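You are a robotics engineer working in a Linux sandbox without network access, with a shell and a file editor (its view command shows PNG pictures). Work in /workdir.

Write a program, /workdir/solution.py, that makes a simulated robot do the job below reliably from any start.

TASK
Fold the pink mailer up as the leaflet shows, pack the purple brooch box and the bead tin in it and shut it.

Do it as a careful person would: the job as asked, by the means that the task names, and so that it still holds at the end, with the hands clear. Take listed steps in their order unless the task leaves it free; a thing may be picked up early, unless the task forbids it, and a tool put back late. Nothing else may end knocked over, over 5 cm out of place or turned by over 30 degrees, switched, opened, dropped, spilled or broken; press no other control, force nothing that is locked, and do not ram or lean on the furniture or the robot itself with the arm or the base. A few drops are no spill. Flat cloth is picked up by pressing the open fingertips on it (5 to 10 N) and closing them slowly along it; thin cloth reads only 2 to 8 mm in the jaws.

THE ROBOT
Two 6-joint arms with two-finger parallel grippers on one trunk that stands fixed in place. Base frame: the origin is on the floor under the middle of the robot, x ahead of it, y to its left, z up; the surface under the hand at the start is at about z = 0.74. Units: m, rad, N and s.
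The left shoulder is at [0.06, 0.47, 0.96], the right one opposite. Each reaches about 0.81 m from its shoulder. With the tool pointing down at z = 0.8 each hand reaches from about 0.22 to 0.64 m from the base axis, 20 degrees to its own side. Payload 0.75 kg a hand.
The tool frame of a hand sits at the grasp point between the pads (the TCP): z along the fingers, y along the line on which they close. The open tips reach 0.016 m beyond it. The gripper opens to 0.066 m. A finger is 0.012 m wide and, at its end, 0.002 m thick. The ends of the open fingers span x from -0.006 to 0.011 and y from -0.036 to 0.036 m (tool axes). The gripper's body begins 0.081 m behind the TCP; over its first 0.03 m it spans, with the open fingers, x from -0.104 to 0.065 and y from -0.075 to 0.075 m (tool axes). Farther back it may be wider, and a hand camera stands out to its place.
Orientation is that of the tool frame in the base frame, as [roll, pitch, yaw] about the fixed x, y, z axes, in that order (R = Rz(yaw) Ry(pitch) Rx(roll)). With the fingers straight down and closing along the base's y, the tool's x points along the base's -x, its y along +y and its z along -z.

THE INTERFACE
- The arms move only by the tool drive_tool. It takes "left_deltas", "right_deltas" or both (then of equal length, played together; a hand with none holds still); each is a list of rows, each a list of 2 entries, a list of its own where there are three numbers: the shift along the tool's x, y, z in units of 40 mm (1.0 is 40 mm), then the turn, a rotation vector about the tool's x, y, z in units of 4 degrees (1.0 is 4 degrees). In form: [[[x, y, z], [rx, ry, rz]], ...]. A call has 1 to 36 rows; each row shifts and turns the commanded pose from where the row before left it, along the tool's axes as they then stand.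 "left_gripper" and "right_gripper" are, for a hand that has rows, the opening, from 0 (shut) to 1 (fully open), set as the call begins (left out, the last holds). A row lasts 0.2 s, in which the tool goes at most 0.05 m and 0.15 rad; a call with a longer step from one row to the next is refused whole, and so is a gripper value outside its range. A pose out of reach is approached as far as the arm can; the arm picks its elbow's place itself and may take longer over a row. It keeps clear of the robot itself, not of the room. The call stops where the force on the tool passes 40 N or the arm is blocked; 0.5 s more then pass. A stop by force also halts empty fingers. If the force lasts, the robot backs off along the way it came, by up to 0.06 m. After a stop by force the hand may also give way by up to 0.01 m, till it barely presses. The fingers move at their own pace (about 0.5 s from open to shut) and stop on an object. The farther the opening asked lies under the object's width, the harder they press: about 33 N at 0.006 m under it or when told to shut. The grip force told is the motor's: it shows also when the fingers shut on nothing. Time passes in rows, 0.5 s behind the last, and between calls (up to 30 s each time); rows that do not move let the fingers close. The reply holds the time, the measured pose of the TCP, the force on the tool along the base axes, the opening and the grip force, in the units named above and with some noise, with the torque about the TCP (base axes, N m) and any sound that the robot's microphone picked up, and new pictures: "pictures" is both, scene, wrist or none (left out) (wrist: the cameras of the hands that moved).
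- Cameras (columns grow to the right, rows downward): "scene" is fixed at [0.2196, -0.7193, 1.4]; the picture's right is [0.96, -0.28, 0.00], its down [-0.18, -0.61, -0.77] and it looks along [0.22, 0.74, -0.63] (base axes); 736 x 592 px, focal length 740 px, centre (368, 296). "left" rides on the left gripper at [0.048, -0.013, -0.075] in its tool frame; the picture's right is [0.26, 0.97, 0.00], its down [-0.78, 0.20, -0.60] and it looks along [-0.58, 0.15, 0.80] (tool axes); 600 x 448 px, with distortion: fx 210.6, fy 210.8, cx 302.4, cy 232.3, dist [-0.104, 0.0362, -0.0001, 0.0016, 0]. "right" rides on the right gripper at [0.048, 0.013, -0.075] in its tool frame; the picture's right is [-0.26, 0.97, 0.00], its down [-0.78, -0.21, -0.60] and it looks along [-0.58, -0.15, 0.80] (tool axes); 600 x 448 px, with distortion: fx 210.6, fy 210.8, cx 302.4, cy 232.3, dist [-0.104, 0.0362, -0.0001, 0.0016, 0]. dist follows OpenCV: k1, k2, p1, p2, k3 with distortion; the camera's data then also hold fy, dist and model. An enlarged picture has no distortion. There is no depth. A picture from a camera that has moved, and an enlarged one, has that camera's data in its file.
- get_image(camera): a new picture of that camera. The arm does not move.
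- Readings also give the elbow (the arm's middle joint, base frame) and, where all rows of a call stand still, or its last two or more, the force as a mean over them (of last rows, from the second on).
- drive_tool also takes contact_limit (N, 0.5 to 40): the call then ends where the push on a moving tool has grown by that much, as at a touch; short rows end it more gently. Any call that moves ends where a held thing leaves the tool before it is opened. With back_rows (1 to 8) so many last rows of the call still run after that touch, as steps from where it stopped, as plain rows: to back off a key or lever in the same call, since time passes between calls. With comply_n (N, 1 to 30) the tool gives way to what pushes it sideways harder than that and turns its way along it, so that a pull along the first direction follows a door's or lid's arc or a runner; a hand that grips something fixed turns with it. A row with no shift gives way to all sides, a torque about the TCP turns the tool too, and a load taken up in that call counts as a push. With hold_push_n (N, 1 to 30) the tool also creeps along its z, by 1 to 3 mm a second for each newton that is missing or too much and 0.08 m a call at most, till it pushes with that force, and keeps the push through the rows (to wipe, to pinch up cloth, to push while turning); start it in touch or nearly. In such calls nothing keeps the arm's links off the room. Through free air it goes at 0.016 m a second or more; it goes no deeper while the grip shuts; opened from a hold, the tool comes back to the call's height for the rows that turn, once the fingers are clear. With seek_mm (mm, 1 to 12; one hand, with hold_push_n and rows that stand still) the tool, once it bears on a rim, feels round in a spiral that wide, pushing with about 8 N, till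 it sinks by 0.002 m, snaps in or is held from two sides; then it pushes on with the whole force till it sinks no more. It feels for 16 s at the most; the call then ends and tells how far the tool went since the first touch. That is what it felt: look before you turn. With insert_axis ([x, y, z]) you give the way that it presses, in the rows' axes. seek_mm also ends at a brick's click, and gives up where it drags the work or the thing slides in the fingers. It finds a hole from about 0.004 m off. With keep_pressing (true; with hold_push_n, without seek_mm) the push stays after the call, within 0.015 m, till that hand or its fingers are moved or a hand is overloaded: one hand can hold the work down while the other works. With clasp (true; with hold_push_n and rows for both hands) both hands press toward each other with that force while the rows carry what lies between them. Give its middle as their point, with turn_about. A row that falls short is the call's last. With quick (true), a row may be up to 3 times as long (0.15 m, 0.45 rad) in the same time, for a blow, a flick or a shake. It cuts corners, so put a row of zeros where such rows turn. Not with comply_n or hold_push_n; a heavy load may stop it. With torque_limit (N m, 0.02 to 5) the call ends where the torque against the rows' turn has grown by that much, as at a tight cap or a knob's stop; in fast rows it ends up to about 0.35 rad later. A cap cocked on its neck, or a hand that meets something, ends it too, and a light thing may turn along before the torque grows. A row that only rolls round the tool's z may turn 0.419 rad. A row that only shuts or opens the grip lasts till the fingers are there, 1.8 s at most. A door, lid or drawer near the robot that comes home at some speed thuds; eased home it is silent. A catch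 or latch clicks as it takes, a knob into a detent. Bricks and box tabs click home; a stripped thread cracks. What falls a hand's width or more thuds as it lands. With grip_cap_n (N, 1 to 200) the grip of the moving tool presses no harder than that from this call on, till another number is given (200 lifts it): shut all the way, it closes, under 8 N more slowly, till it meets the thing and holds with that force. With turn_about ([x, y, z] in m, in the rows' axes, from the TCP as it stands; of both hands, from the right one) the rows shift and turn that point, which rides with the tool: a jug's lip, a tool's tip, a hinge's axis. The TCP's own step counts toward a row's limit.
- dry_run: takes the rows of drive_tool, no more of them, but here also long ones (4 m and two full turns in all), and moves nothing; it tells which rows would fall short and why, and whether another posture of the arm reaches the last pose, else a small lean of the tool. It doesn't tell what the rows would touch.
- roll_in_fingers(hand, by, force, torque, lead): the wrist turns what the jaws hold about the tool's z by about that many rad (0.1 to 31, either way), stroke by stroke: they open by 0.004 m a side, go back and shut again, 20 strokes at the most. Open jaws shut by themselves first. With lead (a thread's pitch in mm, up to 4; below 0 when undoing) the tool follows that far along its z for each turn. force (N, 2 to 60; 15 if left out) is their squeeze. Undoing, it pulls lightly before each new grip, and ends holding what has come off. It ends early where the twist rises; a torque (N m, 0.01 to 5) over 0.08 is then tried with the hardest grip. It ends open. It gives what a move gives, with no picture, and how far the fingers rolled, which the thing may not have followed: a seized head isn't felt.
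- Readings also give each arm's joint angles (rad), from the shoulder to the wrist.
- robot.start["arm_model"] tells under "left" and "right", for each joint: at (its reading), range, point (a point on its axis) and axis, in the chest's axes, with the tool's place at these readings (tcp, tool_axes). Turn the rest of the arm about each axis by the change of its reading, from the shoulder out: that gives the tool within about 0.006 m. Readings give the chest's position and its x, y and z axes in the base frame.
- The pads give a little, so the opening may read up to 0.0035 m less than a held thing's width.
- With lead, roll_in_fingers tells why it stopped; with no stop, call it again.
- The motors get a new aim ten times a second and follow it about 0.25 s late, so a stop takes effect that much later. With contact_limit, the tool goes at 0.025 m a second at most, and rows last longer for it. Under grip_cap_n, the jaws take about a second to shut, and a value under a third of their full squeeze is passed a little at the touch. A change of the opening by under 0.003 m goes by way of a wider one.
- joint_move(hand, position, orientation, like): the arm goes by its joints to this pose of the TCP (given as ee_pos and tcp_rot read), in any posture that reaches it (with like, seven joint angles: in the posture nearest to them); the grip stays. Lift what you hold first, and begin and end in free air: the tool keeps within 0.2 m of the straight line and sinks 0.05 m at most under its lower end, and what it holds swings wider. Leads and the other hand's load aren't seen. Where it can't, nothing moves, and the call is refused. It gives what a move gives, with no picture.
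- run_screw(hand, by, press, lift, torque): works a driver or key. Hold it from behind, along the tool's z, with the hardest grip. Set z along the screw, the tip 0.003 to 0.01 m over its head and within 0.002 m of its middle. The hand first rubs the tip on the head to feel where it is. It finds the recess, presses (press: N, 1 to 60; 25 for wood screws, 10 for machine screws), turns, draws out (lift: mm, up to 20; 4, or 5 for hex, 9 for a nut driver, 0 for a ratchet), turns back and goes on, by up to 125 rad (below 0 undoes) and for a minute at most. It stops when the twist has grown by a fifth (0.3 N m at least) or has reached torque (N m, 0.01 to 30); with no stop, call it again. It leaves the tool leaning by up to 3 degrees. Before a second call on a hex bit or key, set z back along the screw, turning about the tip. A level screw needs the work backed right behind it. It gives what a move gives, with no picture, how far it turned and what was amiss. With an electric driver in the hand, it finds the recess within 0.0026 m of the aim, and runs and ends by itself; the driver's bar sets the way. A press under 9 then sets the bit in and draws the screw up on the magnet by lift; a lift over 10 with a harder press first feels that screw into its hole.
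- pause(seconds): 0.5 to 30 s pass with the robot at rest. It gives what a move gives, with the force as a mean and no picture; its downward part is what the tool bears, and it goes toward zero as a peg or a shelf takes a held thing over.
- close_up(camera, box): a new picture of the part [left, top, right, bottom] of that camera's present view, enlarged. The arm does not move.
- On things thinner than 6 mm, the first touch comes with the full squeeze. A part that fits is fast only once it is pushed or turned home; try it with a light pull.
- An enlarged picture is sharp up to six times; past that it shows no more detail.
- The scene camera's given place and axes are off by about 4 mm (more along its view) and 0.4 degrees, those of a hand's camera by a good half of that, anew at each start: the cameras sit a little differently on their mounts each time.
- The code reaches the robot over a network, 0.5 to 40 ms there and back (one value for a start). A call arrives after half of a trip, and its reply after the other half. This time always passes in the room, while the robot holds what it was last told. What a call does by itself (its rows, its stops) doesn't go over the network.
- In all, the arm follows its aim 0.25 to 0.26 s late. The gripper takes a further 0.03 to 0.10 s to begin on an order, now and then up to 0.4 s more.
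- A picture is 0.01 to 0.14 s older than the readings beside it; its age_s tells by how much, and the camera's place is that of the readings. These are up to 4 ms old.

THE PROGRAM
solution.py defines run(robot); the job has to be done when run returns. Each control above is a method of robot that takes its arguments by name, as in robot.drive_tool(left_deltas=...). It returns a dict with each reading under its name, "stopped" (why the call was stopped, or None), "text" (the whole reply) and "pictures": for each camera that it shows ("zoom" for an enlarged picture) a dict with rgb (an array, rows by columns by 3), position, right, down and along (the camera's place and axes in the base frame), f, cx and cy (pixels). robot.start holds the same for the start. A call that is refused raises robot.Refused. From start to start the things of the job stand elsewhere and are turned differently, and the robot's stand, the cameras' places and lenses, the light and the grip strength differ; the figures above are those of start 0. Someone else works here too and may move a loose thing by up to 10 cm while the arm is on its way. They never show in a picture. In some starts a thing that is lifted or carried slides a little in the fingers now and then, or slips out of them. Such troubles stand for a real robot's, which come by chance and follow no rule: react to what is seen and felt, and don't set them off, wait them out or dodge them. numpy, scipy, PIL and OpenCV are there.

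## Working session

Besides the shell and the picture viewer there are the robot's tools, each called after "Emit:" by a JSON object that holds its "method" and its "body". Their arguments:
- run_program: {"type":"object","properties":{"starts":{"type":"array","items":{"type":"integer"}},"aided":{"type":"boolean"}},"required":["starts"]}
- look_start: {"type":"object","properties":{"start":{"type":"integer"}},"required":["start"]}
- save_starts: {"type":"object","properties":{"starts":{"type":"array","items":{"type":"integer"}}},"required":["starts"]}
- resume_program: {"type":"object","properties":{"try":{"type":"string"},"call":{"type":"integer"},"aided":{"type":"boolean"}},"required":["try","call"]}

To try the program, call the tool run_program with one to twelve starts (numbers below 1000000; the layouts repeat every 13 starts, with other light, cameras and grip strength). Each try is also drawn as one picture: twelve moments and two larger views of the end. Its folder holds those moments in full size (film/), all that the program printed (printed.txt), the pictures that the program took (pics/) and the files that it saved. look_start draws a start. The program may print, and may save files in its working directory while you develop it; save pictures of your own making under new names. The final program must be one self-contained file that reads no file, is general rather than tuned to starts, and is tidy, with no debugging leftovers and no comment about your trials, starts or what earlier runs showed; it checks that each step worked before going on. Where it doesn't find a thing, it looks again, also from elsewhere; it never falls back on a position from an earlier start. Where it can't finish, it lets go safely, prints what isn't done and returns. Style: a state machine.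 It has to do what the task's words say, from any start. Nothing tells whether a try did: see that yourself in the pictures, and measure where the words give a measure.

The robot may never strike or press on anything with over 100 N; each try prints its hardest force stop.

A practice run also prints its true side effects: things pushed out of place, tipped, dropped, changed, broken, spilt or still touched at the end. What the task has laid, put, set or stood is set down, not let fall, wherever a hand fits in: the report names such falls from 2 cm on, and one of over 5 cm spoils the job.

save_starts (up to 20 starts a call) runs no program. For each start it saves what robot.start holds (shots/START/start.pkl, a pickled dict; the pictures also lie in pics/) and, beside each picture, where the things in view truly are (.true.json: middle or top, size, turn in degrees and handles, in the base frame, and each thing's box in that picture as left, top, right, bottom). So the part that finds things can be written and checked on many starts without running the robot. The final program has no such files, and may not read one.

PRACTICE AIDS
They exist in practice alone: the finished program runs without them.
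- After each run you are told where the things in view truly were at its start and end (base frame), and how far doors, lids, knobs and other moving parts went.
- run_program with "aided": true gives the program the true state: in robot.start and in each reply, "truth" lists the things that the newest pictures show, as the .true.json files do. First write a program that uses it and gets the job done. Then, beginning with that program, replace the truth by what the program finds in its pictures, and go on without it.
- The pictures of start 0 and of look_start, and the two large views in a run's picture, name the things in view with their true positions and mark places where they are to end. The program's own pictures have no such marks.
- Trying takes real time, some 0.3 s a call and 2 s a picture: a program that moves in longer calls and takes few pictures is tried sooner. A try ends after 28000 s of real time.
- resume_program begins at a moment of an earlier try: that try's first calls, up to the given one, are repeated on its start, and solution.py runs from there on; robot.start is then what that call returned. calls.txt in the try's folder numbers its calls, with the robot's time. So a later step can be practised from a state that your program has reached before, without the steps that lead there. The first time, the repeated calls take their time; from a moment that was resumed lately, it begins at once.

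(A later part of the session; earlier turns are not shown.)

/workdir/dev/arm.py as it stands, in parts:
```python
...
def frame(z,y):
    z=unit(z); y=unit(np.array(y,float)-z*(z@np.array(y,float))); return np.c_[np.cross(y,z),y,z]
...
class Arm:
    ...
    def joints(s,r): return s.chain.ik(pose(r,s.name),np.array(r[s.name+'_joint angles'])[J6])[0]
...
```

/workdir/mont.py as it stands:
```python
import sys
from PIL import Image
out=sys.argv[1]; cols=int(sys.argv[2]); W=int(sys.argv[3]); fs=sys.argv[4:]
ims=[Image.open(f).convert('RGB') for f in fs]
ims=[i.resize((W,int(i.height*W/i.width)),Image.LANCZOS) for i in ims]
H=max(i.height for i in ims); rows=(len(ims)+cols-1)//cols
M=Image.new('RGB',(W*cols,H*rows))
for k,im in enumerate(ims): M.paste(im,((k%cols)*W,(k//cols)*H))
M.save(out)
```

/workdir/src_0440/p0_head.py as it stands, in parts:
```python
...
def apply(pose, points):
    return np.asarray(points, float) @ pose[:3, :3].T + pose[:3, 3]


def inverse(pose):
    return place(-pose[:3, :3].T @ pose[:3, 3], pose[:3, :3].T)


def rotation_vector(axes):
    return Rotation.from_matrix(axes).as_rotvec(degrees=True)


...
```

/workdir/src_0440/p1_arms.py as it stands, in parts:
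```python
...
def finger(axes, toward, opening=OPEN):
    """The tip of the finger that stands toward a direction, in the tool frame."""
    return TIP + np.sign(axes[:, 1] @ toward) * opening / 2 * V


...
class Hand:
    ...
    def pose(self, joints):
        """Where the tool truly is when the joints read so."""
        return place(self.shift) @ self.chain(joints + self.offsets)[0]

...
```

```bash
cd /workdir && cat dev/lib.py; sed -n 171,186p runs/061_start0/log.txt | cut -c1-250; ls runs/061_start0 | head -80; sed -n 171,186p runs/061_start0/calls.txt | cut -c1-200
```

```text
"""dev loader: executes the parts in one namespace"""
import glob,pickle,sys,time
for _f in sorted(glob.glob('/workdir/src/p*.py')):
    exec(compile(open(_f).read(),_f,'exec'))
np.set_printoptions(precision=1, suppress=True, linewidth=200)
DRY='dry' in sys.argv[0]
241 427s l p[341 121 238] F[ 4 -5 -2] q[ 55 1 111 -16 38 -117] w66.0 | r p[432 -96 14] F[-6 -5 10] q[32 45 93 66 40 68] w0.1
242 428s l p[341 121 238] F[ 3 -5 -1] q[ 55 1 111 -16 38 -117] w66.0 | r p[432 -96 14] F[-3 -3 25] q[32 45 94 66 40 68] w0.1
243 431s l p[326 -45 90] F[-7 16 0] q[ 65 52 52 -8 72 -28] w66.0 | r p[432 -96 14] F[-3 -4 24] q[32 45 93 65 40 68] w0.1
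244 433s l p[325 -44 27] F[ 0 -1 4] q[ 65 57 54 -8 65 -27] w66.0 | r p[432 -96 14] F[-3 -4 24] q[32 45 93 65 40 68] w0.1
245 434s l p[325 -42 17] F[ 2 -4 8] q[ 65 58 55 -8 64 -27] w65.9 | r p[432 -96 14] F[-2 -3 24] q[32 45 93 65 40 68] w0.1
246 435s l p[327 -44 16] F[-12 18 13] q[ 65 58 54 -8 64 -29] w66.0 | r p[432 -96 14] F[-1 -3 24] q[32 45 93 65 40 68] w0.1
247 436s l p[334 -46 17] F[-12 9 14] q[ 65 59 52 -8 64 -28] w66.0 | r p[432 -96 14] F[-1 -3 22] q[32 45 93 65 40 68] w0.1
248 438s l p[362 -33 36] F[ 2 -1 -6] q[ 62 58 52 -8 66 -28] w66.0 | r p[432 -96 14] F[ 5 -1 22] q[32 45 94 66 40 68] w0.1
251 439s l p[317 -47 41] F[ 8 -20 -5] q[ 66 55 55 -8 66 -27] w66.0 | r p[432 -95 14] F[-2 -2 18] q[33 45 93 66 40 68] w0.1
252 440s l p[322 -45 89] F[ 0 -2 -6] q[ 65 52 52 -8 72 -28] w66.0 | r p[432 -95 14] F[-1 -4 18] q[33 45 94 66 39 68] w0.1
253 441s l p[322 -44 27] F[ 0 -2 4] q[ 65 57 55 -8 64 -27] w66.0 | r p[432 -95 14] F[-1 -2 18] q[33 45 94 66 39 68] w0.1
254 442s l p[322 -42 16] F[-1 1 8] q[ 65 58 55 -8 64 -27] w66.0 | r p[432 -95 14] F[-1 -3 18] q[33 45 94 66 39 68] w0.1
255 444s l p[325 -45 16] F[-11 18 13] q[ 65 59 53 -8 65 -28] w66.0 | r p[432 -95 14] F[-2 -3 16] q[33 45 94 66 39 68] w0.1
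256 445s l p[335 -46 17] F[-15 12 12] q[ 64 59 52 -8 64 -29] w66.0 | r p[432 -95 14] F[ 0 0 17] q[32 45 94 66 40 68] w0.1
257 446s l p[363 -33 36] F[ 2 -2 -7] q[ 61 58 52 -8 66 -29] w66.0 | r p[432 -95 14] F[ 6 2 20] q[32 45 94 66 40 68] w0.1
260 448s l p[319 -45 40] F[ 9 -20 -6] q[ 66 55 55 -8 66 -27] w66.0 | r p[432 -95 14] F[-3 -3 18] q[33 45 93 65 40 69] w0.1
calls.txt
film
film.png
hover039.pkl
hover052.pkl
joints.pkl
log.txt
look037.pkl
look050.pkl
look063.pkl
look081.pkl
look153.pkl
look171.pkl
look219.pkl
look237.pkl
look282.pkl
look328.pkl
look345.pkl
look391.pkl
look436.pkl
look453.pkl
out.txt
pics
printed.txt
s073.jpg
s093.jpg
s113.jpg
s123.jpg
s127.jpg
s131.jpg
s140.jpg
s163.jpg
s183.jpg
s193.jpg
s203.jpg
s229.jpg
s248.jpg
s257.jpg
s266.jpg
s294.jpg
s303.jpg
s312.jpg
s337.jpg
s357.jpg
s366.jpg
s375.jpg
s402.jpg
s411.jpg
s420.jpg
s445.jpg
solution.py
st000.pkl
st037.pkl
st050.pkl
st063.pkl
st081.pkl
st153.pkl
st171.pkl
st219.pkl
st237.pkl
st282.pkl
st328.pkl
st345.pkl
st391.pkl
st436.pkl
st453.pkl
171 309.0 s get_image
172 318.8 s drive_tool
173 320.5 s drive_tool
174 321.8 s drive_tool
175 323.0 s drive_tool
176 324.1 s drive_tool
177 327.2 s drive_tool
178 328.6 s drive_tool
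179 329.7 s drive_tool
180 330.8 s drive_tool
181 332.2 s drive_tool
182 333.5 s drive_tool
183 334.8 s drive_tool
184 334.8 s get_image
185 335.1 s get_image
186 336.0 s drive_tool
```

```bash
cd /workdir && cat runs/061_start4/out.txt | cut -c1-240 | head -70
```

```text
[0 0s] SURVEY
 [33 51s] survey minshare 0.86 D[-5 0 0.6] [-0.1 -0.3 0.6 -0.5 2 -4.3][3.9 0.5 -0.9] [0.2 0.1 -0.3 0.5 0.4 -0.3][-2 -0.9 -0.5]
 [37 57s] look [290 99 -99] q96 err[-0 0.2 0.1]
[37 57s] CLEAR brooch box
 [39 64s] hover brooch box 0.86 [469 301 46] err[1 0.2 0.4]
 [50 81s] look [290 99 -99] q92 err[0 0.2 0 ]
[50 81s] CLEAR bead tin
 [52 86s] hover bead tin 0.65 [425 -225 -144] err[-3.2 0.6 -0.6]
 [63 106s] look [290 99 -99] q97 err[0.2 0.2 0.1]
[63 106s] SLIDE 305
 [73 136s] slid dM[1 3 1] |l [-183 -3 3] e[-0.1 -0.5 0.3] w0 |r [211 48 3] e[5.2 2.7 0.5] w0
 [81 147s] look [307 -1 -89] q99 err[0.4 1.2 -0 ]
[81 147s] BACK_WALL
 [103 194s] gripped dM[3 3 -1] llw=34 |l [-104 202 17] e[-3.3 4.3 5 ] w2 |r [63 202 31] e[3.3 3.7 0.6] w0
 [113 207s] free dM[11 -1 1] bw=100 llw=5 |l [-107 36 132] e[-2.4 2.1 -2.1] w2 |r [-10 -37 13] e[0.4 -1.1 1.1] w0
 [117 213s] over dM[14 -7 -2] bw=138 llw=-10 rbe=-3 |l [-104 -36 93] e[0 -1.9 -1.9] w4 |r [213 -49 103] e[2.9 1.8 1.1] w0
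 [121 218s] top dM[14 -8 -2] bw=142 lbe=-11 llw=-11 rbe=-11 |l [-103 -45 85] e[0.7 0.2 3.8] w3 |r [34 23 26] e[3.5 7.8 4.4] w0
 [130 226s] top dM[16 -13 -2] bw=149 l=-7 lbe=-30 llw=-12 rbe=-30 |l [-102 -51 81] e[2 -5.8 0.3] w3 |r [36 15 22] e[5.9 -0.6 0.3] w0
 [143 250s] look [294 -16 -89] q97 err[0.8 1.1 0.6] bw=82 llw=5 lbe=-13 rbe=-12
[143 250s] SLIDE 425
 [154 282s] slid dM[2 -17 -3] bw=79 |l [-196 16 2] e[1.3 -0.2 -0.5] w0 |r [195 20 3] e[2.3 4.7 -0.6] w0
 [162 292s] look [407 -2 -94] q97 err[-0.5 1.6 0.5] bw=78
[162 292s] FRONT_WALL
 [179 327s] under dM[0 4 -2] fw=10 |l [38 -87 21] e[1.9 -3.4 -2 ] w65 |r [87 17 5] e[1.3 2.5 -0.3] w0
 [182 330s] 60 dM[0 4 -2] fw=51 |l [39 -66 59] e[2.6 -7.8 -4 ] w66 |r [87 16 5] e[1.5 2.5 -0.3] w0
 [185 332s] 110 dM[0 5 -2] fw=111 |l [38 -14 64] e[1.8 1.3 2.6] w66 |r [88 16 5] e[1.9 2.4 -0.5] w0
 [188 335s] top dM[0 5 -2] fw=148 lfe=-28 rfe=-28 |l [37 5 43] e[0.9 -5.7 6.9] w66 |r [88 17 4] e[2.2 2.8 -0.8] w0
 [197 343s] top dM[0 5 -2] fw=157 lfe=-66 rfe=-66 |l [36 8 36] e[0.1 -2.4 -0.2] w65 |r [88 17 5] e[1.9 2.6 -0.6] w0
 [208 359s] look [411 -3 -96] q93 err[-0.5 1.4 0.6] fw=92 lfe=-35 rfe=1(-36!)
[208 359s] EARS -1
 [216 388s] top dM[1 1 1] bw=84 lbe=141 rfe=-36 |l [-63 32 14] e[0.8 -2 -1.5] w0 |r [23 -20 3] e[2.5 -0.4 -0.5] w0
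 [224 406s] top dM[5 6 -3] bw=81 fw=81 lbe=82 lfe=146 rfe=-36 |l [-67 -26 14] e[-3.2 4.6 -1 ] w0 |r [26 -17 4] e[5.7 3.4 -0.3] w0
 [235 425s] look [412 -12 -100] q85 err[-0.2 1.8 0.3] fw=98(81!) lbe=85 lfe=80(86!) rfe=-0(-36!)
[235 425s] EARS 1
 [243 454s] top dM[-0 2 0] bw=84 fw=81 lfe=86 rbe=142 rfe=-36 |l [-18 -22 4] e[2.1 -1.8 -0.3] w0 |r [66 35 15] e[1.9 1.5 0 ] w0
 [251 472s] top dM[-0 2 0] bw=83 fw=81 lfe=86 lwt=0 rbe=83 rfe=-36 |l [-18 -22 4] e[2 -1.9 -0.2] w0 |r [65 -28 16] e[0.5 1.4 0.6] w0
 [262 491s] look [410 -7 -100] q94 err[0.3 1.1 0.4] fw=81 lfe=80(86!) rbe=83 rfe=80(-36!)
[262 491s] SIDE_WALL -1
 [282 540s] raised dM[0 1 0] lfe=86 liw=28 lwt=8 rfe=-35 |l [-181 -5 149] e[1.6 -1.2 -1.3] w66 |r [26 -18 3] e[2.4 -0 -0.4] w0
[290] STOPPED stopped in row 1 (left hand): the held thing left the tool; the commanded pose is now the 
[292] STOPPED stopped in row 1 (left hand): the held thing left the tool; the commanded pose is now the 
[294] STOPPED stopped in row 1 (left hand): the held thing left the tool; the commanded pose is now the 
 [306 568s] seated 72.9 dM[2 1 -1] lfe=86 liw=90 low=44 lwt=28 rfe=-35 |l [-100 -17 66] e[-8.4 -5.1 -5.5] w0 |r [28 -18 4] e[3.8 0.1 -0.3] w0
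 [316 581s] look [411 -10 -101] q94 err[0.2 0.2 0.3] lfe=90 low=44 lwt=38(24!) liw=60(72!) rfe=80(-35!)
[316 581s] SIDE_WALL -1
 [340 626s] seated 72.2 dM[-3 -4 2] bw=87 fw=90 lfe=86 liw=89 low=29 lwt=26 rfe=-35 |l [-105 -15 63] e[-13.1 -3.4 -8.4] w0 |r [28 -26 3] e[4.4 -7.9 -5.4] w0
 [350 639s] look [407 -6 -99] q87 err[-0.1 0.8 0.6] fw=89 bw=86 low=37 lwt=39(24!) liw=58(72!) rfe=79(-35!)
[350 639s] SIDE_WALL -1
[365] STOPPED stopped in row 5 (left hand): the force on the tool passed its limit at 40 N (the readings
!! Trying to roll the side walls over the ears: stopped in row 5 (left hand): the force on the tool passed its limit at 40 N (the readings are from after the stop); the commanded pose is now the measured
 [378 691s] look [408 -6 -99] q89 err[0.7 0.3 0.9] low=46 lwt=36(24!) liw=62(73!) rfe=78(-35!)
[378 691s] SIDE_WALL -1
[393] STOPPED stopped in row 4 (left hand): the force on the tool passed its limit at 40 N (the readings
!! Trying to roll the side walls over the ears: stopped in row 4 (left hand): the force on the tool passed its limit at 40 N (the readings are from after the stop); the commanded pose is now the measured
 [406 742s] look [408 -6 -100] q88 err[-0.3 0.7 0.1] low=50 lwt=38(24!) liw=59(73!) rfe=76(-35!)
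[406 742s] SIDE_WALL -1
 [430 788s] seated 66.1 dM[-5 -2 -1] liw=77 lwt=44 rbe=82 rfe=-35 |l [-93 -13 65] e[-1 -0.5 0.2] w0 |r [24 -23 3] e[-0.3 -5.3 -0.3] w0
 [440 801s] look [406 -1 -101] q84 err[0.5 1.1 0.5] lbe=89(84!) lfe=90 lwt=48 liw=68 rfe=75(-35!)
[440 801s] SIDE_WALL -1
!! GIVE UP I could not roll the side walls over the ears
```

```bash
cd /workdir && cat > dev/pr.py <<'E'
from dev import *
import re
def load(run):
    J=[]
    with open(f'/workdir/runs/{run}/joints.pkl','rb') as g:
        while True:
            try: J.append(pickle.load(g))
            except EOFError: break
    sts=sorted(glob.glob(f'/workdir/runs/{run}/st[0-9]*.pkl'))
    return J,{int(re.findall(r'st(\d+)\.pkl',f)[0]):f for f in sts}
if __name__=='__main__':
  run=sys.argv[1]; lo,hi=int(sys.argv[2]),int(sys.argv[3]); toward=np.array(eval(sys.argv[4])) if len(sys.argv)>4 else None
  J,sts=load(run)
  for j in J:
    if lo<=j['n']<=hi:
        d=pickle.load(open(sts[max(k for k in sts if k<j['n'])],'rb'))[0]; a=d['arms']; h=a.hands[j['side']]
        W=inverse(a.frame)@h.pose(j['want']); R=inverse(a.frame)@h.pose(j['read'])
        tip=TIP if toward is None or j['w']<30 else finger(W[:3,:3],toward,j['w'])
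        print(j['n'],NAME[j['side']][0],'/'.join(j['names'][1:3]),apply(R,tip),'e',apply(R,tip)-apply(W,tip),'rot',rotation_vector(R[:3,:3]@W[:3,:3].T),'push',a.frame[:3,:3].T@j['push'])
E
cd dev; python pr.py 061_start0 243 248 "(0,-1,0)" | grep ' l '; echo; python pr.py 061_start4 167 176 "(0,-1,0)"| grep ' l '; echo;  python pr.py 061_start7 327 336 "(0,-1,0)"| grep ' l '; echo;  python pr.py 061_start7 219 224 "(0,-1,0)"| grep ' l '; echo; python pr.py 061_start0 86 103 "(-1,0,0)"| grep ' l '
```

```text
243 l travel/pry [  36.  -129.8   69.6] e [-0.  -1.  -0.4] rot [-0.1 -0.1 -0.3] push [0. 0. 0.]
244 l land/pry [  35.7 -129.4    7.6] e [-0.3 -0.6 -0.9] rot [-0.2  0.  -0.1] push [0. 0. 0.]
245 l land/pry [  33.5 -129.6   -3.3] e [-2.5 -0.8 -3.8] rot [-0.   0.4  0.1] push [ 0.  0. -3.]
246 l work/pry [  34.8 -127.8   -3.3] e [-1.2 -4.   0.6] rot [-0.2  0.4 -1.6] push [-0.  2. -4.]
247 l work/pry [  36.6 -121.1   -3.1] e [ 0.6 -0.3  0.8] rot [ 0.2 -0.1 -0.9] push [-0.  8. -5.]
248 l work/pry [ 25.4 -92.9  15.4] e [-10.6  25.2  -1.4] rot [ 0.6 -0.3  2.4] push [-0.   5.9 -1. ]

168 l travel/pry [  36.9 -131.6   67.8] e [ 0.9 -2.9 -2.2] rot [ 0.2 -0.  -0.2] push [0. 0. 0.]
169 l land/pry [  37.9 -130.9    7. ] e [ 1.9 -2.3 -1.5] rot [ 0.1  0.2 -0.2] push [0. 0. 0.]
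170 l land/pry [  37.5 -131.1    0.7] e [ 1.5 -2.5  0.2] rot [ 0.2 -0.  -0.4] push [ 0.  0. -3.]
171 l work/pry [  37.3 -130.9    0.4] e [ 1.3 -7.2  0.3] rot [-0.2  0.6 -1.4] push [ 0.  2. -4.]
172 l work/pry [  37.2 -129.4    0.6] e [ 1.2 -8.7  0.5] rot [-0.3  0.4 -2.6] push [ 0.  8. -5.]
173 l work/pry [  33.5 -117.7   11.8] e [-2.5  0.3 -8.9] rot [-0.   0.3  0. ] push [ 0.   5.9 -1. ]
174 l work/pry [  33.2 -112.7   27.8] e [ -2.8  -5.1 -11.1] rot [-0.5  1.  -0.3] push [ 0.   5.2 -3. ]
176 l work/pry [  36.5 -130.6   39.2] e [ 0.5 -4.7 -1.4] rot [ 0.1 -0.1 -0.3] push [0. 0. 0.]

328 l travel/pry [  36.1 -128.1   69.4] e [ 0.1  0.6 -0.6] rot [-0.1 -0.2 -0.1] push [0. 0. 0.]
329 l land/pry [  35.7 -129.     9.4] e [-0.3 -0.2  0.9] rot [-0.1 -0.2  0. ] push [0. 0. 0.]
330 l land/pry [  33.6 -128.9   -0.6] e [-2.4 -0.2 -1.1] rot [-0.2  0.3 -0.1] push [ 0.  0. -3.]
331 l work/pry [  34.2 -127.9   -0.4] e [-1.8 -4.2  0.8] rot [-0.1  0.5 -1.4] push [-0.  2. -4.]
332 l work/pry [  35.6 -123.2   -0.7] e [-0.4 -2.4  0.5] rot [-0.1  0.1 -1.2] push [-0.  8. -5.]
333 l work/pry [  35.3 -121.9   10.7] e [-0.7 -3.8 -8.7] rot [-0.4  0.7 -0.5] push [-0.   5.9 -1. ]
334 l work/pry [  32.9 -115.4   25.9] e [ -3.1  -7.8 -11.6] rot [-0.8  1.  -0.7] push [-0.   5.2 -3. ]
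336 l work/pry [  35.1 -127.2   38.7] e [-0.9 -1.1 -0.5] rot [-0.2 -0.1  0.2] push [0. 0. 0.]

219 l travel/pry [  35.1 -130.4   69.2] e [-0.9 -1.6 -0.8] rot [ 0.3  0.4 -0.1] push [0. 0. 0.]
220 l land/pry [  35.5 -130.     7.5] e [-0.5 -1.1 -1. ] rot [ 0.3  0.4 -0.2] push [0. 0. 0.]
221 l land/pry [  35.4 -130.    -0.5] e [-0.6 -1.1 -0.9] rot [0.4 0.3 0.3] push [ 0.  0. -3.]
222 l work/pry [  36.1 -128.6   -0.5] e [ 0.1 -4.9  0.5] rot [ 0.4  0.4 -1.3] push [-0.  2. -4.]
223 l work/pry [  37.2 -123.4   -0.5] e [ 1.2 -2.7  0.5] rot [ 0.5 -0.  -1.2] push [-0.  8. -5.]
224 l work/pry [ 24.6 -92.8  19. ] e [-11.4  25.3  -0.5] rot [ 1.3 -0.2  2.8] push [-0.   5.9 -1. ]

87 l travel/pry [-148.3  200.    68.9] e [-1.8  2.  -1.1] rot [ 0.1  0.  -0.1] push [0. 0. 0.]
88 l land/pry [-149.1  199.1    7.4] e [-2.7  1.1 -1.2] rot [-0.  -0.   0.5] push [0. 0. 0.]
89 l land/pry [-150.4  197.7   -1.6] e [-4.  -0.3 -2.1] rot [-0.3  0.1  0.6] push [ 0.  0. -3.]
90 l work/pry [-147.2  199.8   -1.6] e [-5.7  1.8  0.6] rot [-0.2  0.4  1.6] push [ 2. -0. -4.]
91 l work/pry [-137.5  201.2   -1.9] e [0.9 3.2 0.4] rot [ 0.5 -0.5  0.8] push [ 8. -0. -5.]
92 l work/pry [-136.6  200.7   10.5] e [-0.4  2.7 -5.3] rot [ 0.2 -0.2  0.1] push [ 5.9  0.  -1. ]
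93 l work/pry [-108.7  186.7   27.6] e [ 18.4 -11.3  -4.2] rot [ 0.2 -0.6 -2. ] push [ 5.2  0.  -3. ]
96 l work/pry [-142.8  201.7   40.9] e [-3.5  3.7 -1.3] rot [0.  0.2 0.1] push [0. 0. 0.]
97 l travel/pry [-149.7  200.    68.1] e [-0.3  2.  -1.9] rot [ 0.3  0.2 -0. ] push [0. 0. 0.]
98 l land/pry [-150.7  199.1    7. ] e [-1.2  1.1 -1.5] rot [ 0.   0.1 -0.1] push [0. 0. 0.]
99 l land/pry [-151.5  198.5   -1.5] e [-2.1  0.5 -2. ] rot [0.  0.1 0. ] push [ 0.  0. -3.]
100 l work/pry [-148.6  200.3   -1.5] e [-7.2  2.3  0.6] rot [-0.3  0.6  1.7] push [ 2. -0. -4.]
101 l work/pry [-137.2  200.8   -1.5] e [1.2 2.8 0.6] rot [ 0.4 -0.5  0.6] push [ 8. -0. -5.]
102 l work/pry [-135.7  200.2   11.2] e [ 0.6  2.2 -4.8] rot [ 0.5 -0.2 -0. ] push [ 5.9  0.  -1. ]
103 l work/pry [-127.3  200.3   28.4] e [-0.3  2.3 -3.5] rot [ 0.4 -0.   0. ] push [ 5.2  0.  -3. ]
```

```bash
cd /workdir && ls runs/061_start4/*.jpg runs/061_start7/*.jpg | tr '\n' ' '; python mont.py v/o.jpg 1 1200 runs/061_start4/s282.jpg runs/061_start4/s306.jpg runs/061_start7/s520.jpg runs/061_start7/s545.jpg; cd dev; python pr.py 061_start4 268 306 "(-1,0,0)"| grep ' l '
```

```text
runs/061_start4/s073.jpg runs/061_start4/s103.jpg runs/061_start4/s113.jpg runs/061_start4/s117.jpg runs/061_start4/s121.jpg runs/061_start4/s130.jpg runs/061_start4/s154.jpg runs/061_start4/s179.jpg runs/061_start4/s182.jpg runs/061_start4/s185.jpg runs/061_start4/s188.jpg runs/061_start4/s197.jpg runs/061_start4/s216.jpg runs/061_start4/s224.jpg runs/061_start4/s243.jpg runs/061_start4/s251.jpg runs/061_start4/s282.jpg runs/061_start4/s306.jpg runs/061_start4/s340.jpg runs/061_start4/s430.jpg runs/061_start7/s061.jpg runs/061_start7/s081.jpg runs/061_start7/s101.jpg runs/061_start7/s111.jpg runs/061_start7/s115.jpg runs/061_start7/s119.jpg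 runs/061_start7/s128.jpg runs/061_start7/s151.jpg runs/061_start7/s169.jpg runs/061_start7/s187.jpg runs/061_start7/s205.jpg runs/061_start7/s224.jpg runs/061_start7/s233.jpg runs/061_start7/s242.jpg runs/061_start7/s269.jpg runs/061_start7/s278.jpg runs/061_start7/s288.jpg runs/061_start7/s314.jpg runs/061_start7/s339.jpg runs/061_start7/s342.jpg runs/061_start7/s345.jpg runs/061_start7/s348.jpg runs/061_start7/s357.jpg runs/061_start7/s376.jpg runs/061_start7/s384.jpg runs/061_start7/s403.jpg runs/061_start7/s411.jpg runs/061_start7/s434.jpg runs/061_start7/s444.jpg runs/061_start7/s454.jpg runs/061_start7/s479.jpg runs/061_start7/s502.jpg runs/061_start7/s520.jpg runs/061_start7/s545.jpg runs/061_start7/s579.jpg 268 l travel/pry [-230.8   -4.7   68.4] e [ 2.1 -0.7 -1.6] rot [-0.1 -0.  -0.2] push [0. 0. 0.]
269 l land/pry [-231.1   -6.2    5.8] e [ 1.8 -2.2 -2.8] rot [-0.2 -0.1  0.1] push [0. 0. 0.]
270 l land/pry [-231.9   -6.4   -1.1] e [ 1.2 -2.4 -1.6] rot [-0.2  0.   0.2] push [ 0.  0. -3.]
271 l work/pry [-231.3   -6.1   -1.1] e [-2.9 -2.1  0.6] rot [-0.4  0.4  2.3] push [ 2.  0. -4.]
272 l work/pry [-230.6   -5.8   -1.1] e [-5.2 -1.8  0.6] rot [-0.4  0.5  3.2] push [ 8.  0. -5.]
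273 l work/pry [-222.3   -5.3   22. ] e [-3.1 -1.3 -5.6] rot [-0.4  0.5  0.8] push [ 5.8  0.  -1.4]
274 l work/pry [-197.3   -5.    48. ] e [ 2.  -1.  -2.4] rot [ 0.3  0.4 -0.1] push [ 4.5  0.  -4. ]
276 l work/pry [-213.7   -6.    53.8] e [ 3.1 -2.  -2.6] rot [0.2 0.4 0.2] push [0. 0. 0.]
277 l travel/scoop [-236.    -5.3   49.3] e [ 2.1 -1.3 -2.9] rot [-0.1  0.2 -0. ] push [0. 0. 0.]
278 l scoop/raise_flap [-227.6   -6.4    4.4] e [ 2.4 -2.4 -2.7] rot [-0.1 -0.1  0.2] push [0. 0. 0.]
279 l scoop/raise_flap [-203.5   -5.8    6.3] e [ 3.6 -1.8 -0.9] rot [ 0.2 -0.  -0. ] push [0. 0. 0.]
280 l work/raise_flap [-72.8  -6.   92.1] e [ 6.6 -2.   1.4] rot [-0.1 -0.2 -0.3] push [1. 0. 0.]
282 l work/raise_flap [-203.    -5.3  124.2] e [ 1.6 -1.3 -1.3] rot [-0.   0.   0.2] push [0. 0. 0.]
285 l travel/roll_flap [-229.8  -32.4   46.6] e [ 2.   0.6 -1.8] rot [0.1 0.2 0. ] push [0. 0. 0.]
286 l work/roll_flap [-100.9  -33.5   48.4] e [ 2.6 -0.5 -0.3] rot [-0.2 -0.2  0.3] push [1. 0. 0.]
287 l work/roll_flap [-99.7 -31.5  40.9] e [ 0.   1.5 -0.1] rot [-0.1 -0.2  0.8] push [ 1.  0. -2.]
288 l work/roll_flap [-99.3 -30.7  41.4] e [0.7 2.3 0.7] rot [-0.1 -0.3  1.2] push [ 1.  0. -2.]
289 l work/roll_flap [-99.1 -29.8  44. ] e [0.4 3.2 1.1] rot [ 0.3 -0.5  1.2] push [ 1.  0. -2.]
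291 l work/roll_flap [-101.3  -31.3   44.6] e [-1.2  1.7  0.1] rot [-0.1 -0.1  1. ] push [ 1.  0. -2.]
293 l work/roll_flap [-88.1 -31.8  52.5] e [-0.1  1.2  1.5] rot [-0.2 -0.2  0. ] push [ 1.  0. -2.]
295 l work/roll_flap [-89.  -31.8  52.2] e [-0.6  1.2  5.1] rot [ 0.3 -0.2  0.3] push [ 1.  0. -5.]
296 l work/roll_flap [-88.4 -31.1  48.6] e [0.7 1.9 7.7] rot [ 0.7 -0.2  0.2] push [ 1.  0. -5.]
297 l work/pinch [-87.8 -30.1  39.6] e [ 1.4  2.9 13.6] rot [ 1.  -0.6  0.6] push [ 0.  0. -4.]
298 l work/pinch [-90.9 -29.9  40.6] e [ 3.8  3.1 14.6] rot [ 1.4 -0.6 -0.2] push [0. 0. 0.]
299 l work/pinch [-93.4 -29.6  38.2] e [ 1.3  3.4 12.2] rot [ 1.1 -0.4  0.5] push [ 0.  0. -8.]
300 l work/pinch [-87.2 -31.4  37.9] e [ 7.5  1.6 11.9] rot [ 1.5 -1.  -0.3] push [0. 0. 0.]
301 l rise/roll_flap [-95.1 -29.1  95.2] e [-0.4  3.9 10.2] rot [ 1.3 -0.7  0.2] push [0. 0. 0.]
302 l seat_flap/fold_side [-91.6  -9.4  95.8] e [ 0.4  2.6 10.8] rot [ 1.2 -0.9  0.5] push [0. 0. 0.]
303 l land/seat_flap [-91.1  -8.8  84.9] e [ 0.9  3.2 11.9] rot [ 1.3 -0.8  0.4] push [0. 0. 0.]
304 l land/seat_flap [-92.4 -10.   72.9] e [-0.4  2.   7.9] rot [ 0.8 -0.5  0.3] push [ 0.  0. -3.]
305 l seat_flap/fold_side [-96.9 -14.3  71.3] e [-4.9 -2.3 -0.6] rot [-0.4  0.6  0.4] push [ 0.  0. -8.]
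306 l seat_flap/fold_side [-100.4  -17.1   66.4] e [-8.4 -5.1 -5.5] rot [-1.1  1.2  0.5] push [  0.   0. -14.]
```

View /workdir/v/o.jpg

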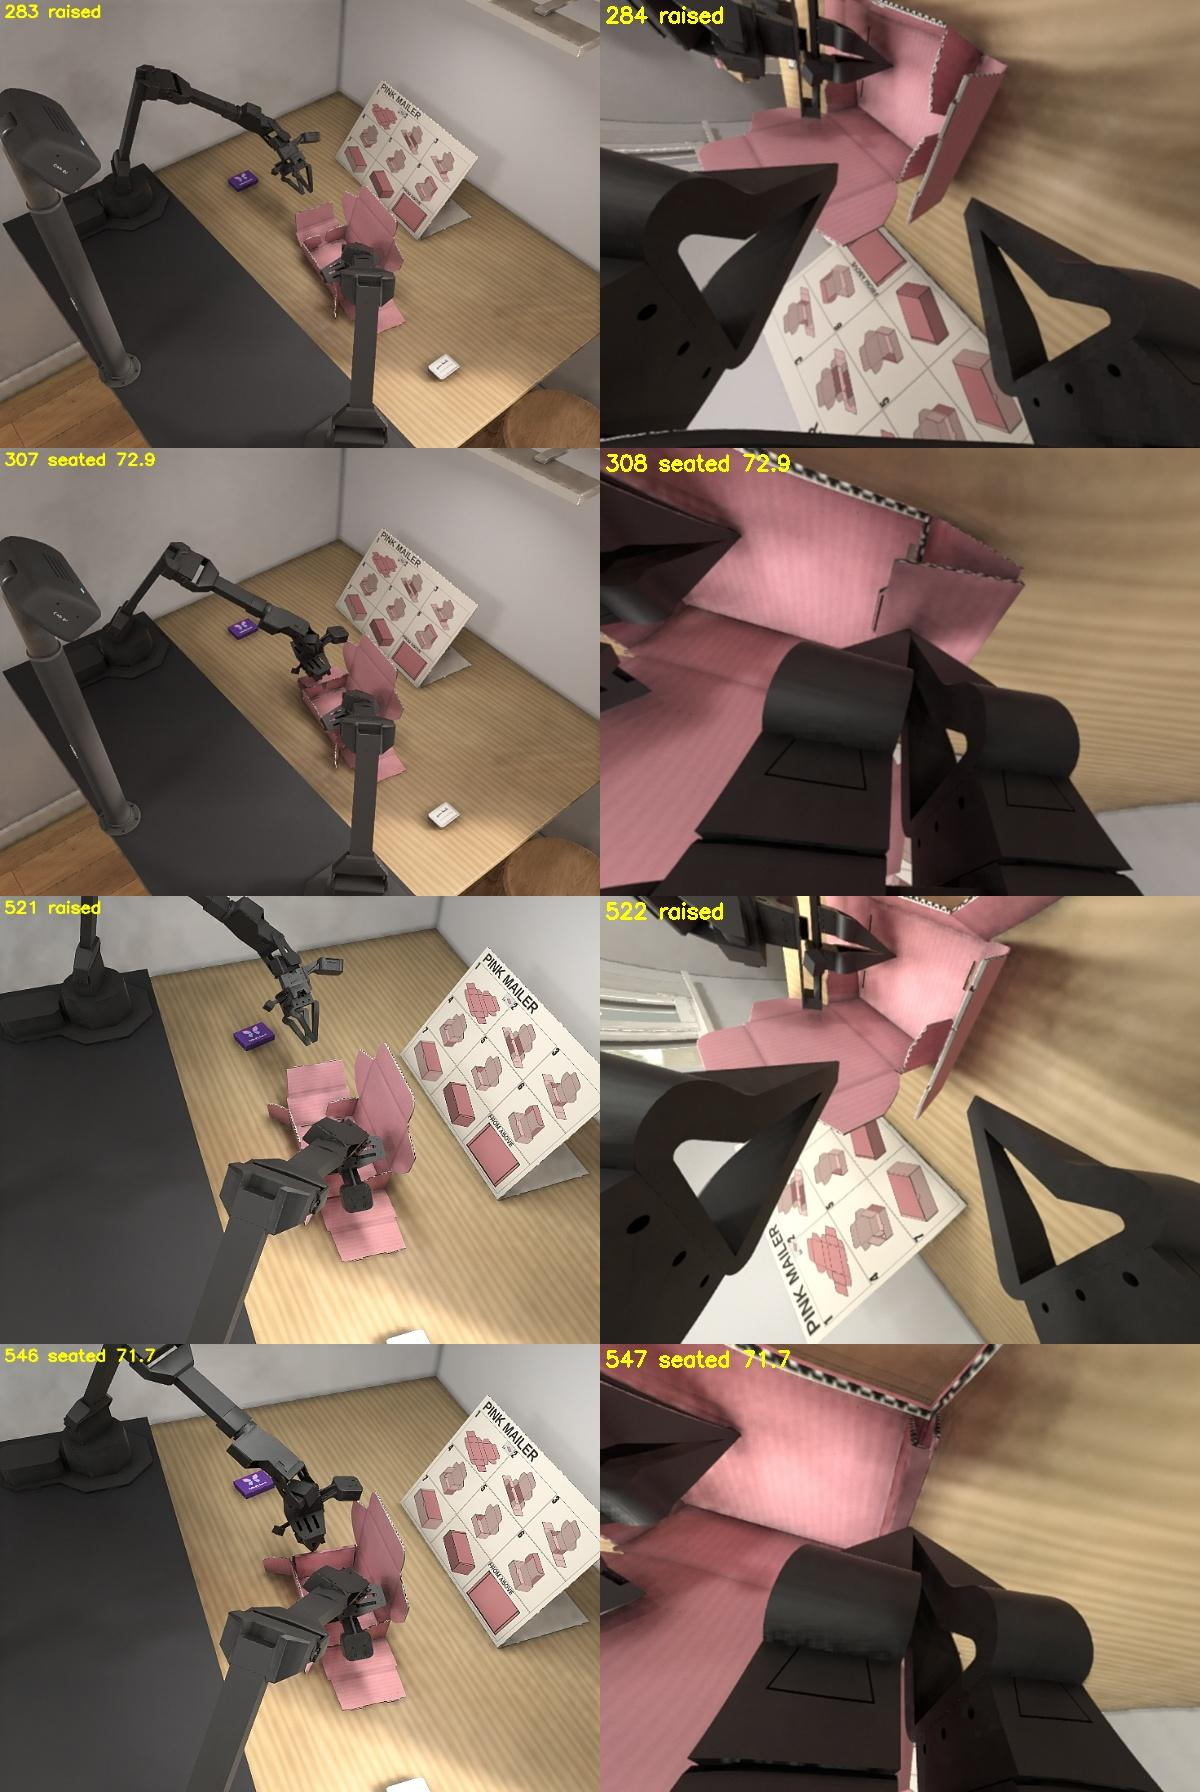

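```bash
cd /workdir && python mont.py v/o.jpg 1 1200 runs/061_start7/s151.jpg runs/061_start7/s169.jpg ; cd dev; python pr.py 061_start7 142 170 | grep ' r '; echo; python pr.py 061_start7 142 170 | grep ' l '
```

```text
147 r travel/hold [197.   38.3  80.6] e [ 2.  -1.7  0.3] rot [0.2 0.1 0.1] push [0. 0. 0.]
148 r land/hold [195.4  39.5  13.2] e [ 0.4 -0.5  0.9] rot [ 0.3  0.1 -0.1] push [0. 0. 0.]
149 r land/hold [196.8  37.    3.4] e [ 1.8 -3.  -0.9] rot [-0.3 -0.2  0.1] push [ 0.  0. -3.]
150 r hold/slide_to [197.   36.7   3. ] e [ 2.  -3.3 -0.4] rot [-0.2 -0.2  0.2] push [ 0.  0. -6.]
151 r slide_to/act [146.3 223.7   0.1] e [-0.2 -2.4 -3.3] rot [0.2 0.1 0.2] push [-0.8  3.2 -6. ]
154 r rise/slide_to [146.8 226.6  88.8] e [ 0.4  0.4 -1.2] rot [ 0.3 -0.1  0.1] push [0. 0. 0.]
156 r travel/aside [103.2  80.5 222.4] e [-0.8 -0.1  2.4] rot [0.4 0.3 0.5] push [0. 0. 0.]
165 r travel/hold [195.   -0.8  81.3] e [ 0.  -0.8  1. ] rot [-0.1  0.1 -0. ] push [0. 0. 0.]
166 r land/hold [195.4   0.7  13. ] e [0.4 0.7 0.7] rot [ 0.1  0.  -0.4] push [0. 0. 0.]
167 r land/hold [197.7  -0.3   3. ] e [ 2.7 -0.3 -1.3] rot [ 0.1 -0.3 -0.1] push [ 0.  0. -3.]
168 r hold/slide_to [197.7  -0.2   2.7] e [ 2.7 -0.2 -0.3] rot [ 0.1 -0.3 -0.1] push [ 0.  0. -6.]
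169 r slide_to/act [166.5 155.1   0. ] e [ 2.4  1.  -3. ] rot [ 0.3 -0.1 -0.2] push [-0.7  3.2 -6. ]

142 l travel/hold [-194.     0.3   81.1] e [1.  0.3 0.8] rot [ 0.  -0.1 -0.1] push [0. 0. 0.]
143 l land/hold [-194.2   -0.2   13.3] e [ 0.8 -0.2  1. ] rot [ 0.1 -0.3 -0. ] push [0. 0. 0.]
144 l land/hold [-194.6   -1.6    3.1] e [ 0.4 -1.6 -1.2] rot [-0.1 -0.1 -0.2] push [ 0.  0. -3.]
145 l hold/slide_to [-194.7   -1.5    2.6] e [ 0.3 -1.5 -0.4] rot [-0.   0.1  0.4] push [ 0.  0. -6.]
151 l slide_to/act [-227.6  108.9    2.8] e [-0.2  0.8 -0.3] rot [0.7 0.  0.3] push [-1.   3.2 -6. ]
154 l rise/slide_to [-230.1  107.2   88.5] e [-2.7 -0.9 -1.5] rot [ 0.5 -0.   0.3] push [0. 0. 0.]
156 l travel/aside [-140.7   35.2  221. ] e [ 1.2 -0.1  1. ] rot [0.4 0.1 0.1] push [0. 0. 0.]
160 l travel/hold [-194.3   -0.5   79.9] e [ 0.7 -0.5 -0.4] rot [ 0.2  0.1 -0.2] push [0. 0. 0.]
161 l land/hold [-195.1    0.2   12.6] e [-0.1  0.2  0.3] rot [ 0.1  0.2 -0. ] push [0. 0. 0.]
162 l land/hold [-195.4   -1.5    3.1] e [-0.4 -1.5 -1.2] rot [ 0.2  0.1 -0. ] push [ 0.  0. -3.]
163 l hold/slide_to [-195.4   -1.5    2.9] e [-0.4 -1.5 -0.2] rot [ 0.2  0.1 -0. ] push [ 0.  0. -6.]
169 l slide_to/act [-205.2   11.2    3.1] e [-7.7  3.3  0. ] rot [1.1 0.  0.7] push [-1.3  3.  -6. ]
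```

View /workdir/v/o.jpg

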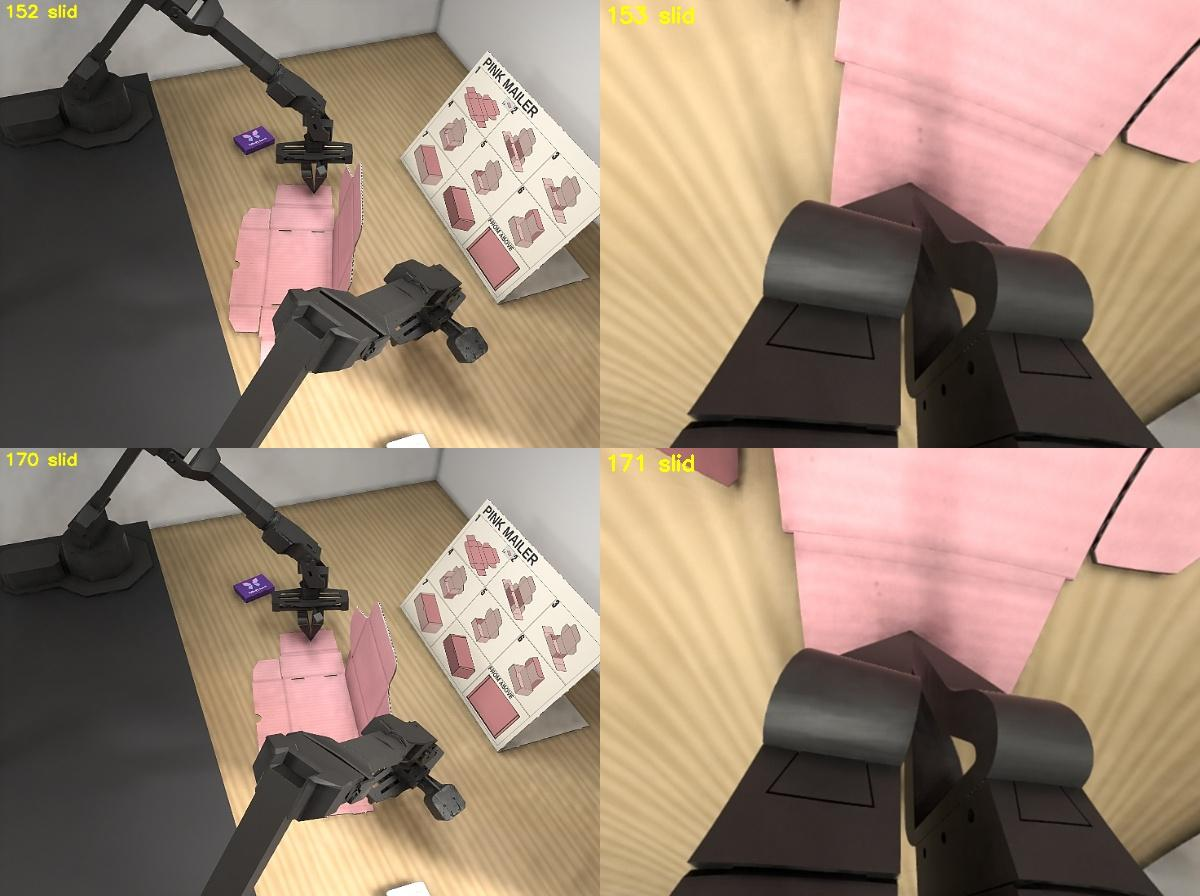

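```bash
cd /workdir && nproc; free -g | head -2; grep -E "^(28[6-9]|29[0-9]|30[0-3]) " runs/061_start4/log.txt | cut -c1-170; grep -m3 -n "left the tool" -r runs/061_start4/printed.txt runs/061_start4/calls.txt; grep -E "^(35[6-9]|36[0-6]) " runs/061_start4/log.txt | cut -c1-170
```

```text
2
               total        used        free      shared  buff/cache   available
Mem:               3           0           3           0           0           3
286 545s l p[396 93 83] F[-7 7 6] q[ 34 33 113 100 41 -51] w66.0 | r p[391 -39 18] F[-1 -3 17] q[ 49 44 86 19 34 134] w0.0
287 546s l p[397 83 75] F[-1 4 -2] q[ 39 31 108 81 28 -32] w65.6 | r p[391 -39 18] F[-1 -2 17] q[ 49 44 86 19 34 134] w0.0
288 547s l p[398 81 72] F[ 2 1 -3] q[ 41 31 106 64 24 -15] w55.0 | r p[390 -39 18] F[-1 -2 17] q[ 49 44 86 19 34 134] w0.0
289 548s l p[399 83 72] F[ 2 1 -2] q[ 42 30 105 50 23 -2] w41.4 | r p[390 -39 18] F[-1 -3 18] q[ 49 44 86 19 34 134] w0.0
290 549s l p[400 83 72] F[ 4 -3 2] q[ 43 30 103 41 23 8] w36.4 | r p[391 -40 18] F[2 2 2] q[ 49 44 86 19 34 134] w0.0
291 549s l p[398 86 70] F[1 0 0] q[ 43 30 103 38 24 10] w32.7 | r p[391 -40 18] F[-3 -4 13] q[ 49 44 86 18 34 135] w0.0
292 550s l p[397 86 70] F[ 3 -2 1] q[ 44 30 102 32 25 16] w30.1 | r p[391 -40 18] F[4 2 3] q[ 49 44 86 19 34 135] w0.0
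293 552s l p[398 86 71] F[0 1 1] q[ 44 30 102 31 25 16] w27.6 | r p[391 -40 18] F[ 2 -1 13] q[ 49 44 86 19 34 134] w0.0
294 552s l p[397 85 69] F[ 6 -6 -2] q[ 45 31 101 26 26 21] w27.8 | r p[391 -39 18] F[3 2 1] q[ 49 44 86 19 34 134] w0.0
295 553s l p[396 83 72] F[-6 7 2] q[47 31 98 13 29 33] w27.8 | r p[391 -40 18] F[ 6 4 13] q[ 49 44 86 19 34 135] w0.0
296 555s l p[395 80 68] F[-4 6 6] q[48 32 96 5 32 41] w25.5 | r p[391 -40 18] F[ 7 4 12] q[ 49 44 86 19 34 135] w0.0
297 556s l p[394 75 58] F[-10 11 12] q[ 53 37 87 -10 44 55] w21.5 | r p[391 -40 18] F[ 1 0 12] q[ 49 44 86 19 34 135] w0.0
298 558s l p[396 81 60] F[ 2 -5 1] q[50 34 94 -2 35 46] w14.9 | r p[391 -40 18] F[ 1 1 12] q[ 49 44 86 18 34 135] w0.0
299 560s l p[394 78 56] F[-7 11 15] q[ 54 39 84 -15 50 57] w10.5 | r p[391 -40 18] F[ 1 2 12] q[ 49 44 86 18 34 135] w0.0
300 562s l p[392 74 56] F[ 5 -11 -5] q[ 53 37 88 -11 43 54] w25.8 | r p[391 -40 18] F[ 2 0 12] q[ 49 44 86 18 34 135] w0.0
301 562s l p[396 82 114] F[ 2 0 -6] q[ 52 31 87 -10 50 52] w26.0 | r p[391 -40 18] F[ 2 1 13] q[ 49 44 86 18 34 135] w0.0
302 564s l p[415 77 115] F[ 8 -9 -4] q[50 30 88 -6 44 49] w0.0 | r p[391 -40 18] F[ 1 1 13] q[ 49 44 86 18 34 135] w0.0
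303 564s l p[415 77 104] F[ 1 -1 5] q[50 32 88 -6 42 49] w0.0 | r p[391 -40 18] F[ 2 0 13] q[ 49 44 86 18 34 135] w0.0
356 660s l p[414 224 92] F[ 0 -1 4] q[ 14 27 122 88 51 -57] w65.8 | r p[385 -41 18] F[ 2 2 10] q[ 49 43 86 18 35 135] w0.0
357 664s l p[395 93 99] F[-5 5 9] q[ 34 30 114 102 41 -52] w64.8 | r p[385 -41 18] F[2 1 9] q[ 49 43 86 18 35 135] w0.0
358 665s l p[394 79 100] F[-6 6 7] q[ 39 28 110 84 28 -33] w64.5 | r p[385 -41 18] F[ 2 2 10] q[ 49 43 86 18 35 134] w0.0
359 666s l p[395 76 96] F[-2 3 7] q[ 42 27 107 66 23 -16] w53.6 | r p[385 -41 18] F[ 2 1 10] q[ 49 43 86 18 35 134] w0.0
360 666s l p[395 77 94] F[-1 0 2] q[ 43 27 106 51 22 -2] w42.1 | r p[385 -41 18] F[ 1 -1 10] q[ 49 43 86 18 35 134] w0.0
361 668s l p[395 80 92] F[-4 2 1] q[ 44 27 104 38 23 10] w32.9 | r p[385 -41 18] F[ 2 0 10] q[ 49 43 86 18 35 134] w0.0
362 669s l p[395 82 90] F[-5 6 3] q[ 45 27 104 30 23 17] w26.7 | r p[385 -41 18] F[ 1 0 10] q[ 49 43 86 18 35 134] w0.0
363 670s l p[393 78 88] F[-7 7 18] q[ 47 29 100 13 28 35] w23.5 | r p[385 -41 18] F[2 0 8] q[ 49 43 86 18 35 134] w0.0
364 671s l p[392 74 87] F[-10 12 24] q[49 30 97 4 31 43] w22.0 | r p[386 -41 18] F[ 2 -1 9] q[ 49 43 87 18 35 134] w0.0
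365 673s l p[391 69 86] F[ 4 -5 4] q[52 32 92 -6 39 52] w21.1 | r p[386 -41 18] F[2 2 2] q[ 49 43 87 19 35 134] w0.0
366 674s l p[390 66 87] F[ 3 -6 -5] q[52 32 91 -6 39 52] w45.9 | r p[386 -41 18] F[3 1 1] q[ 49 43 87 19 35 134] w0.0
```

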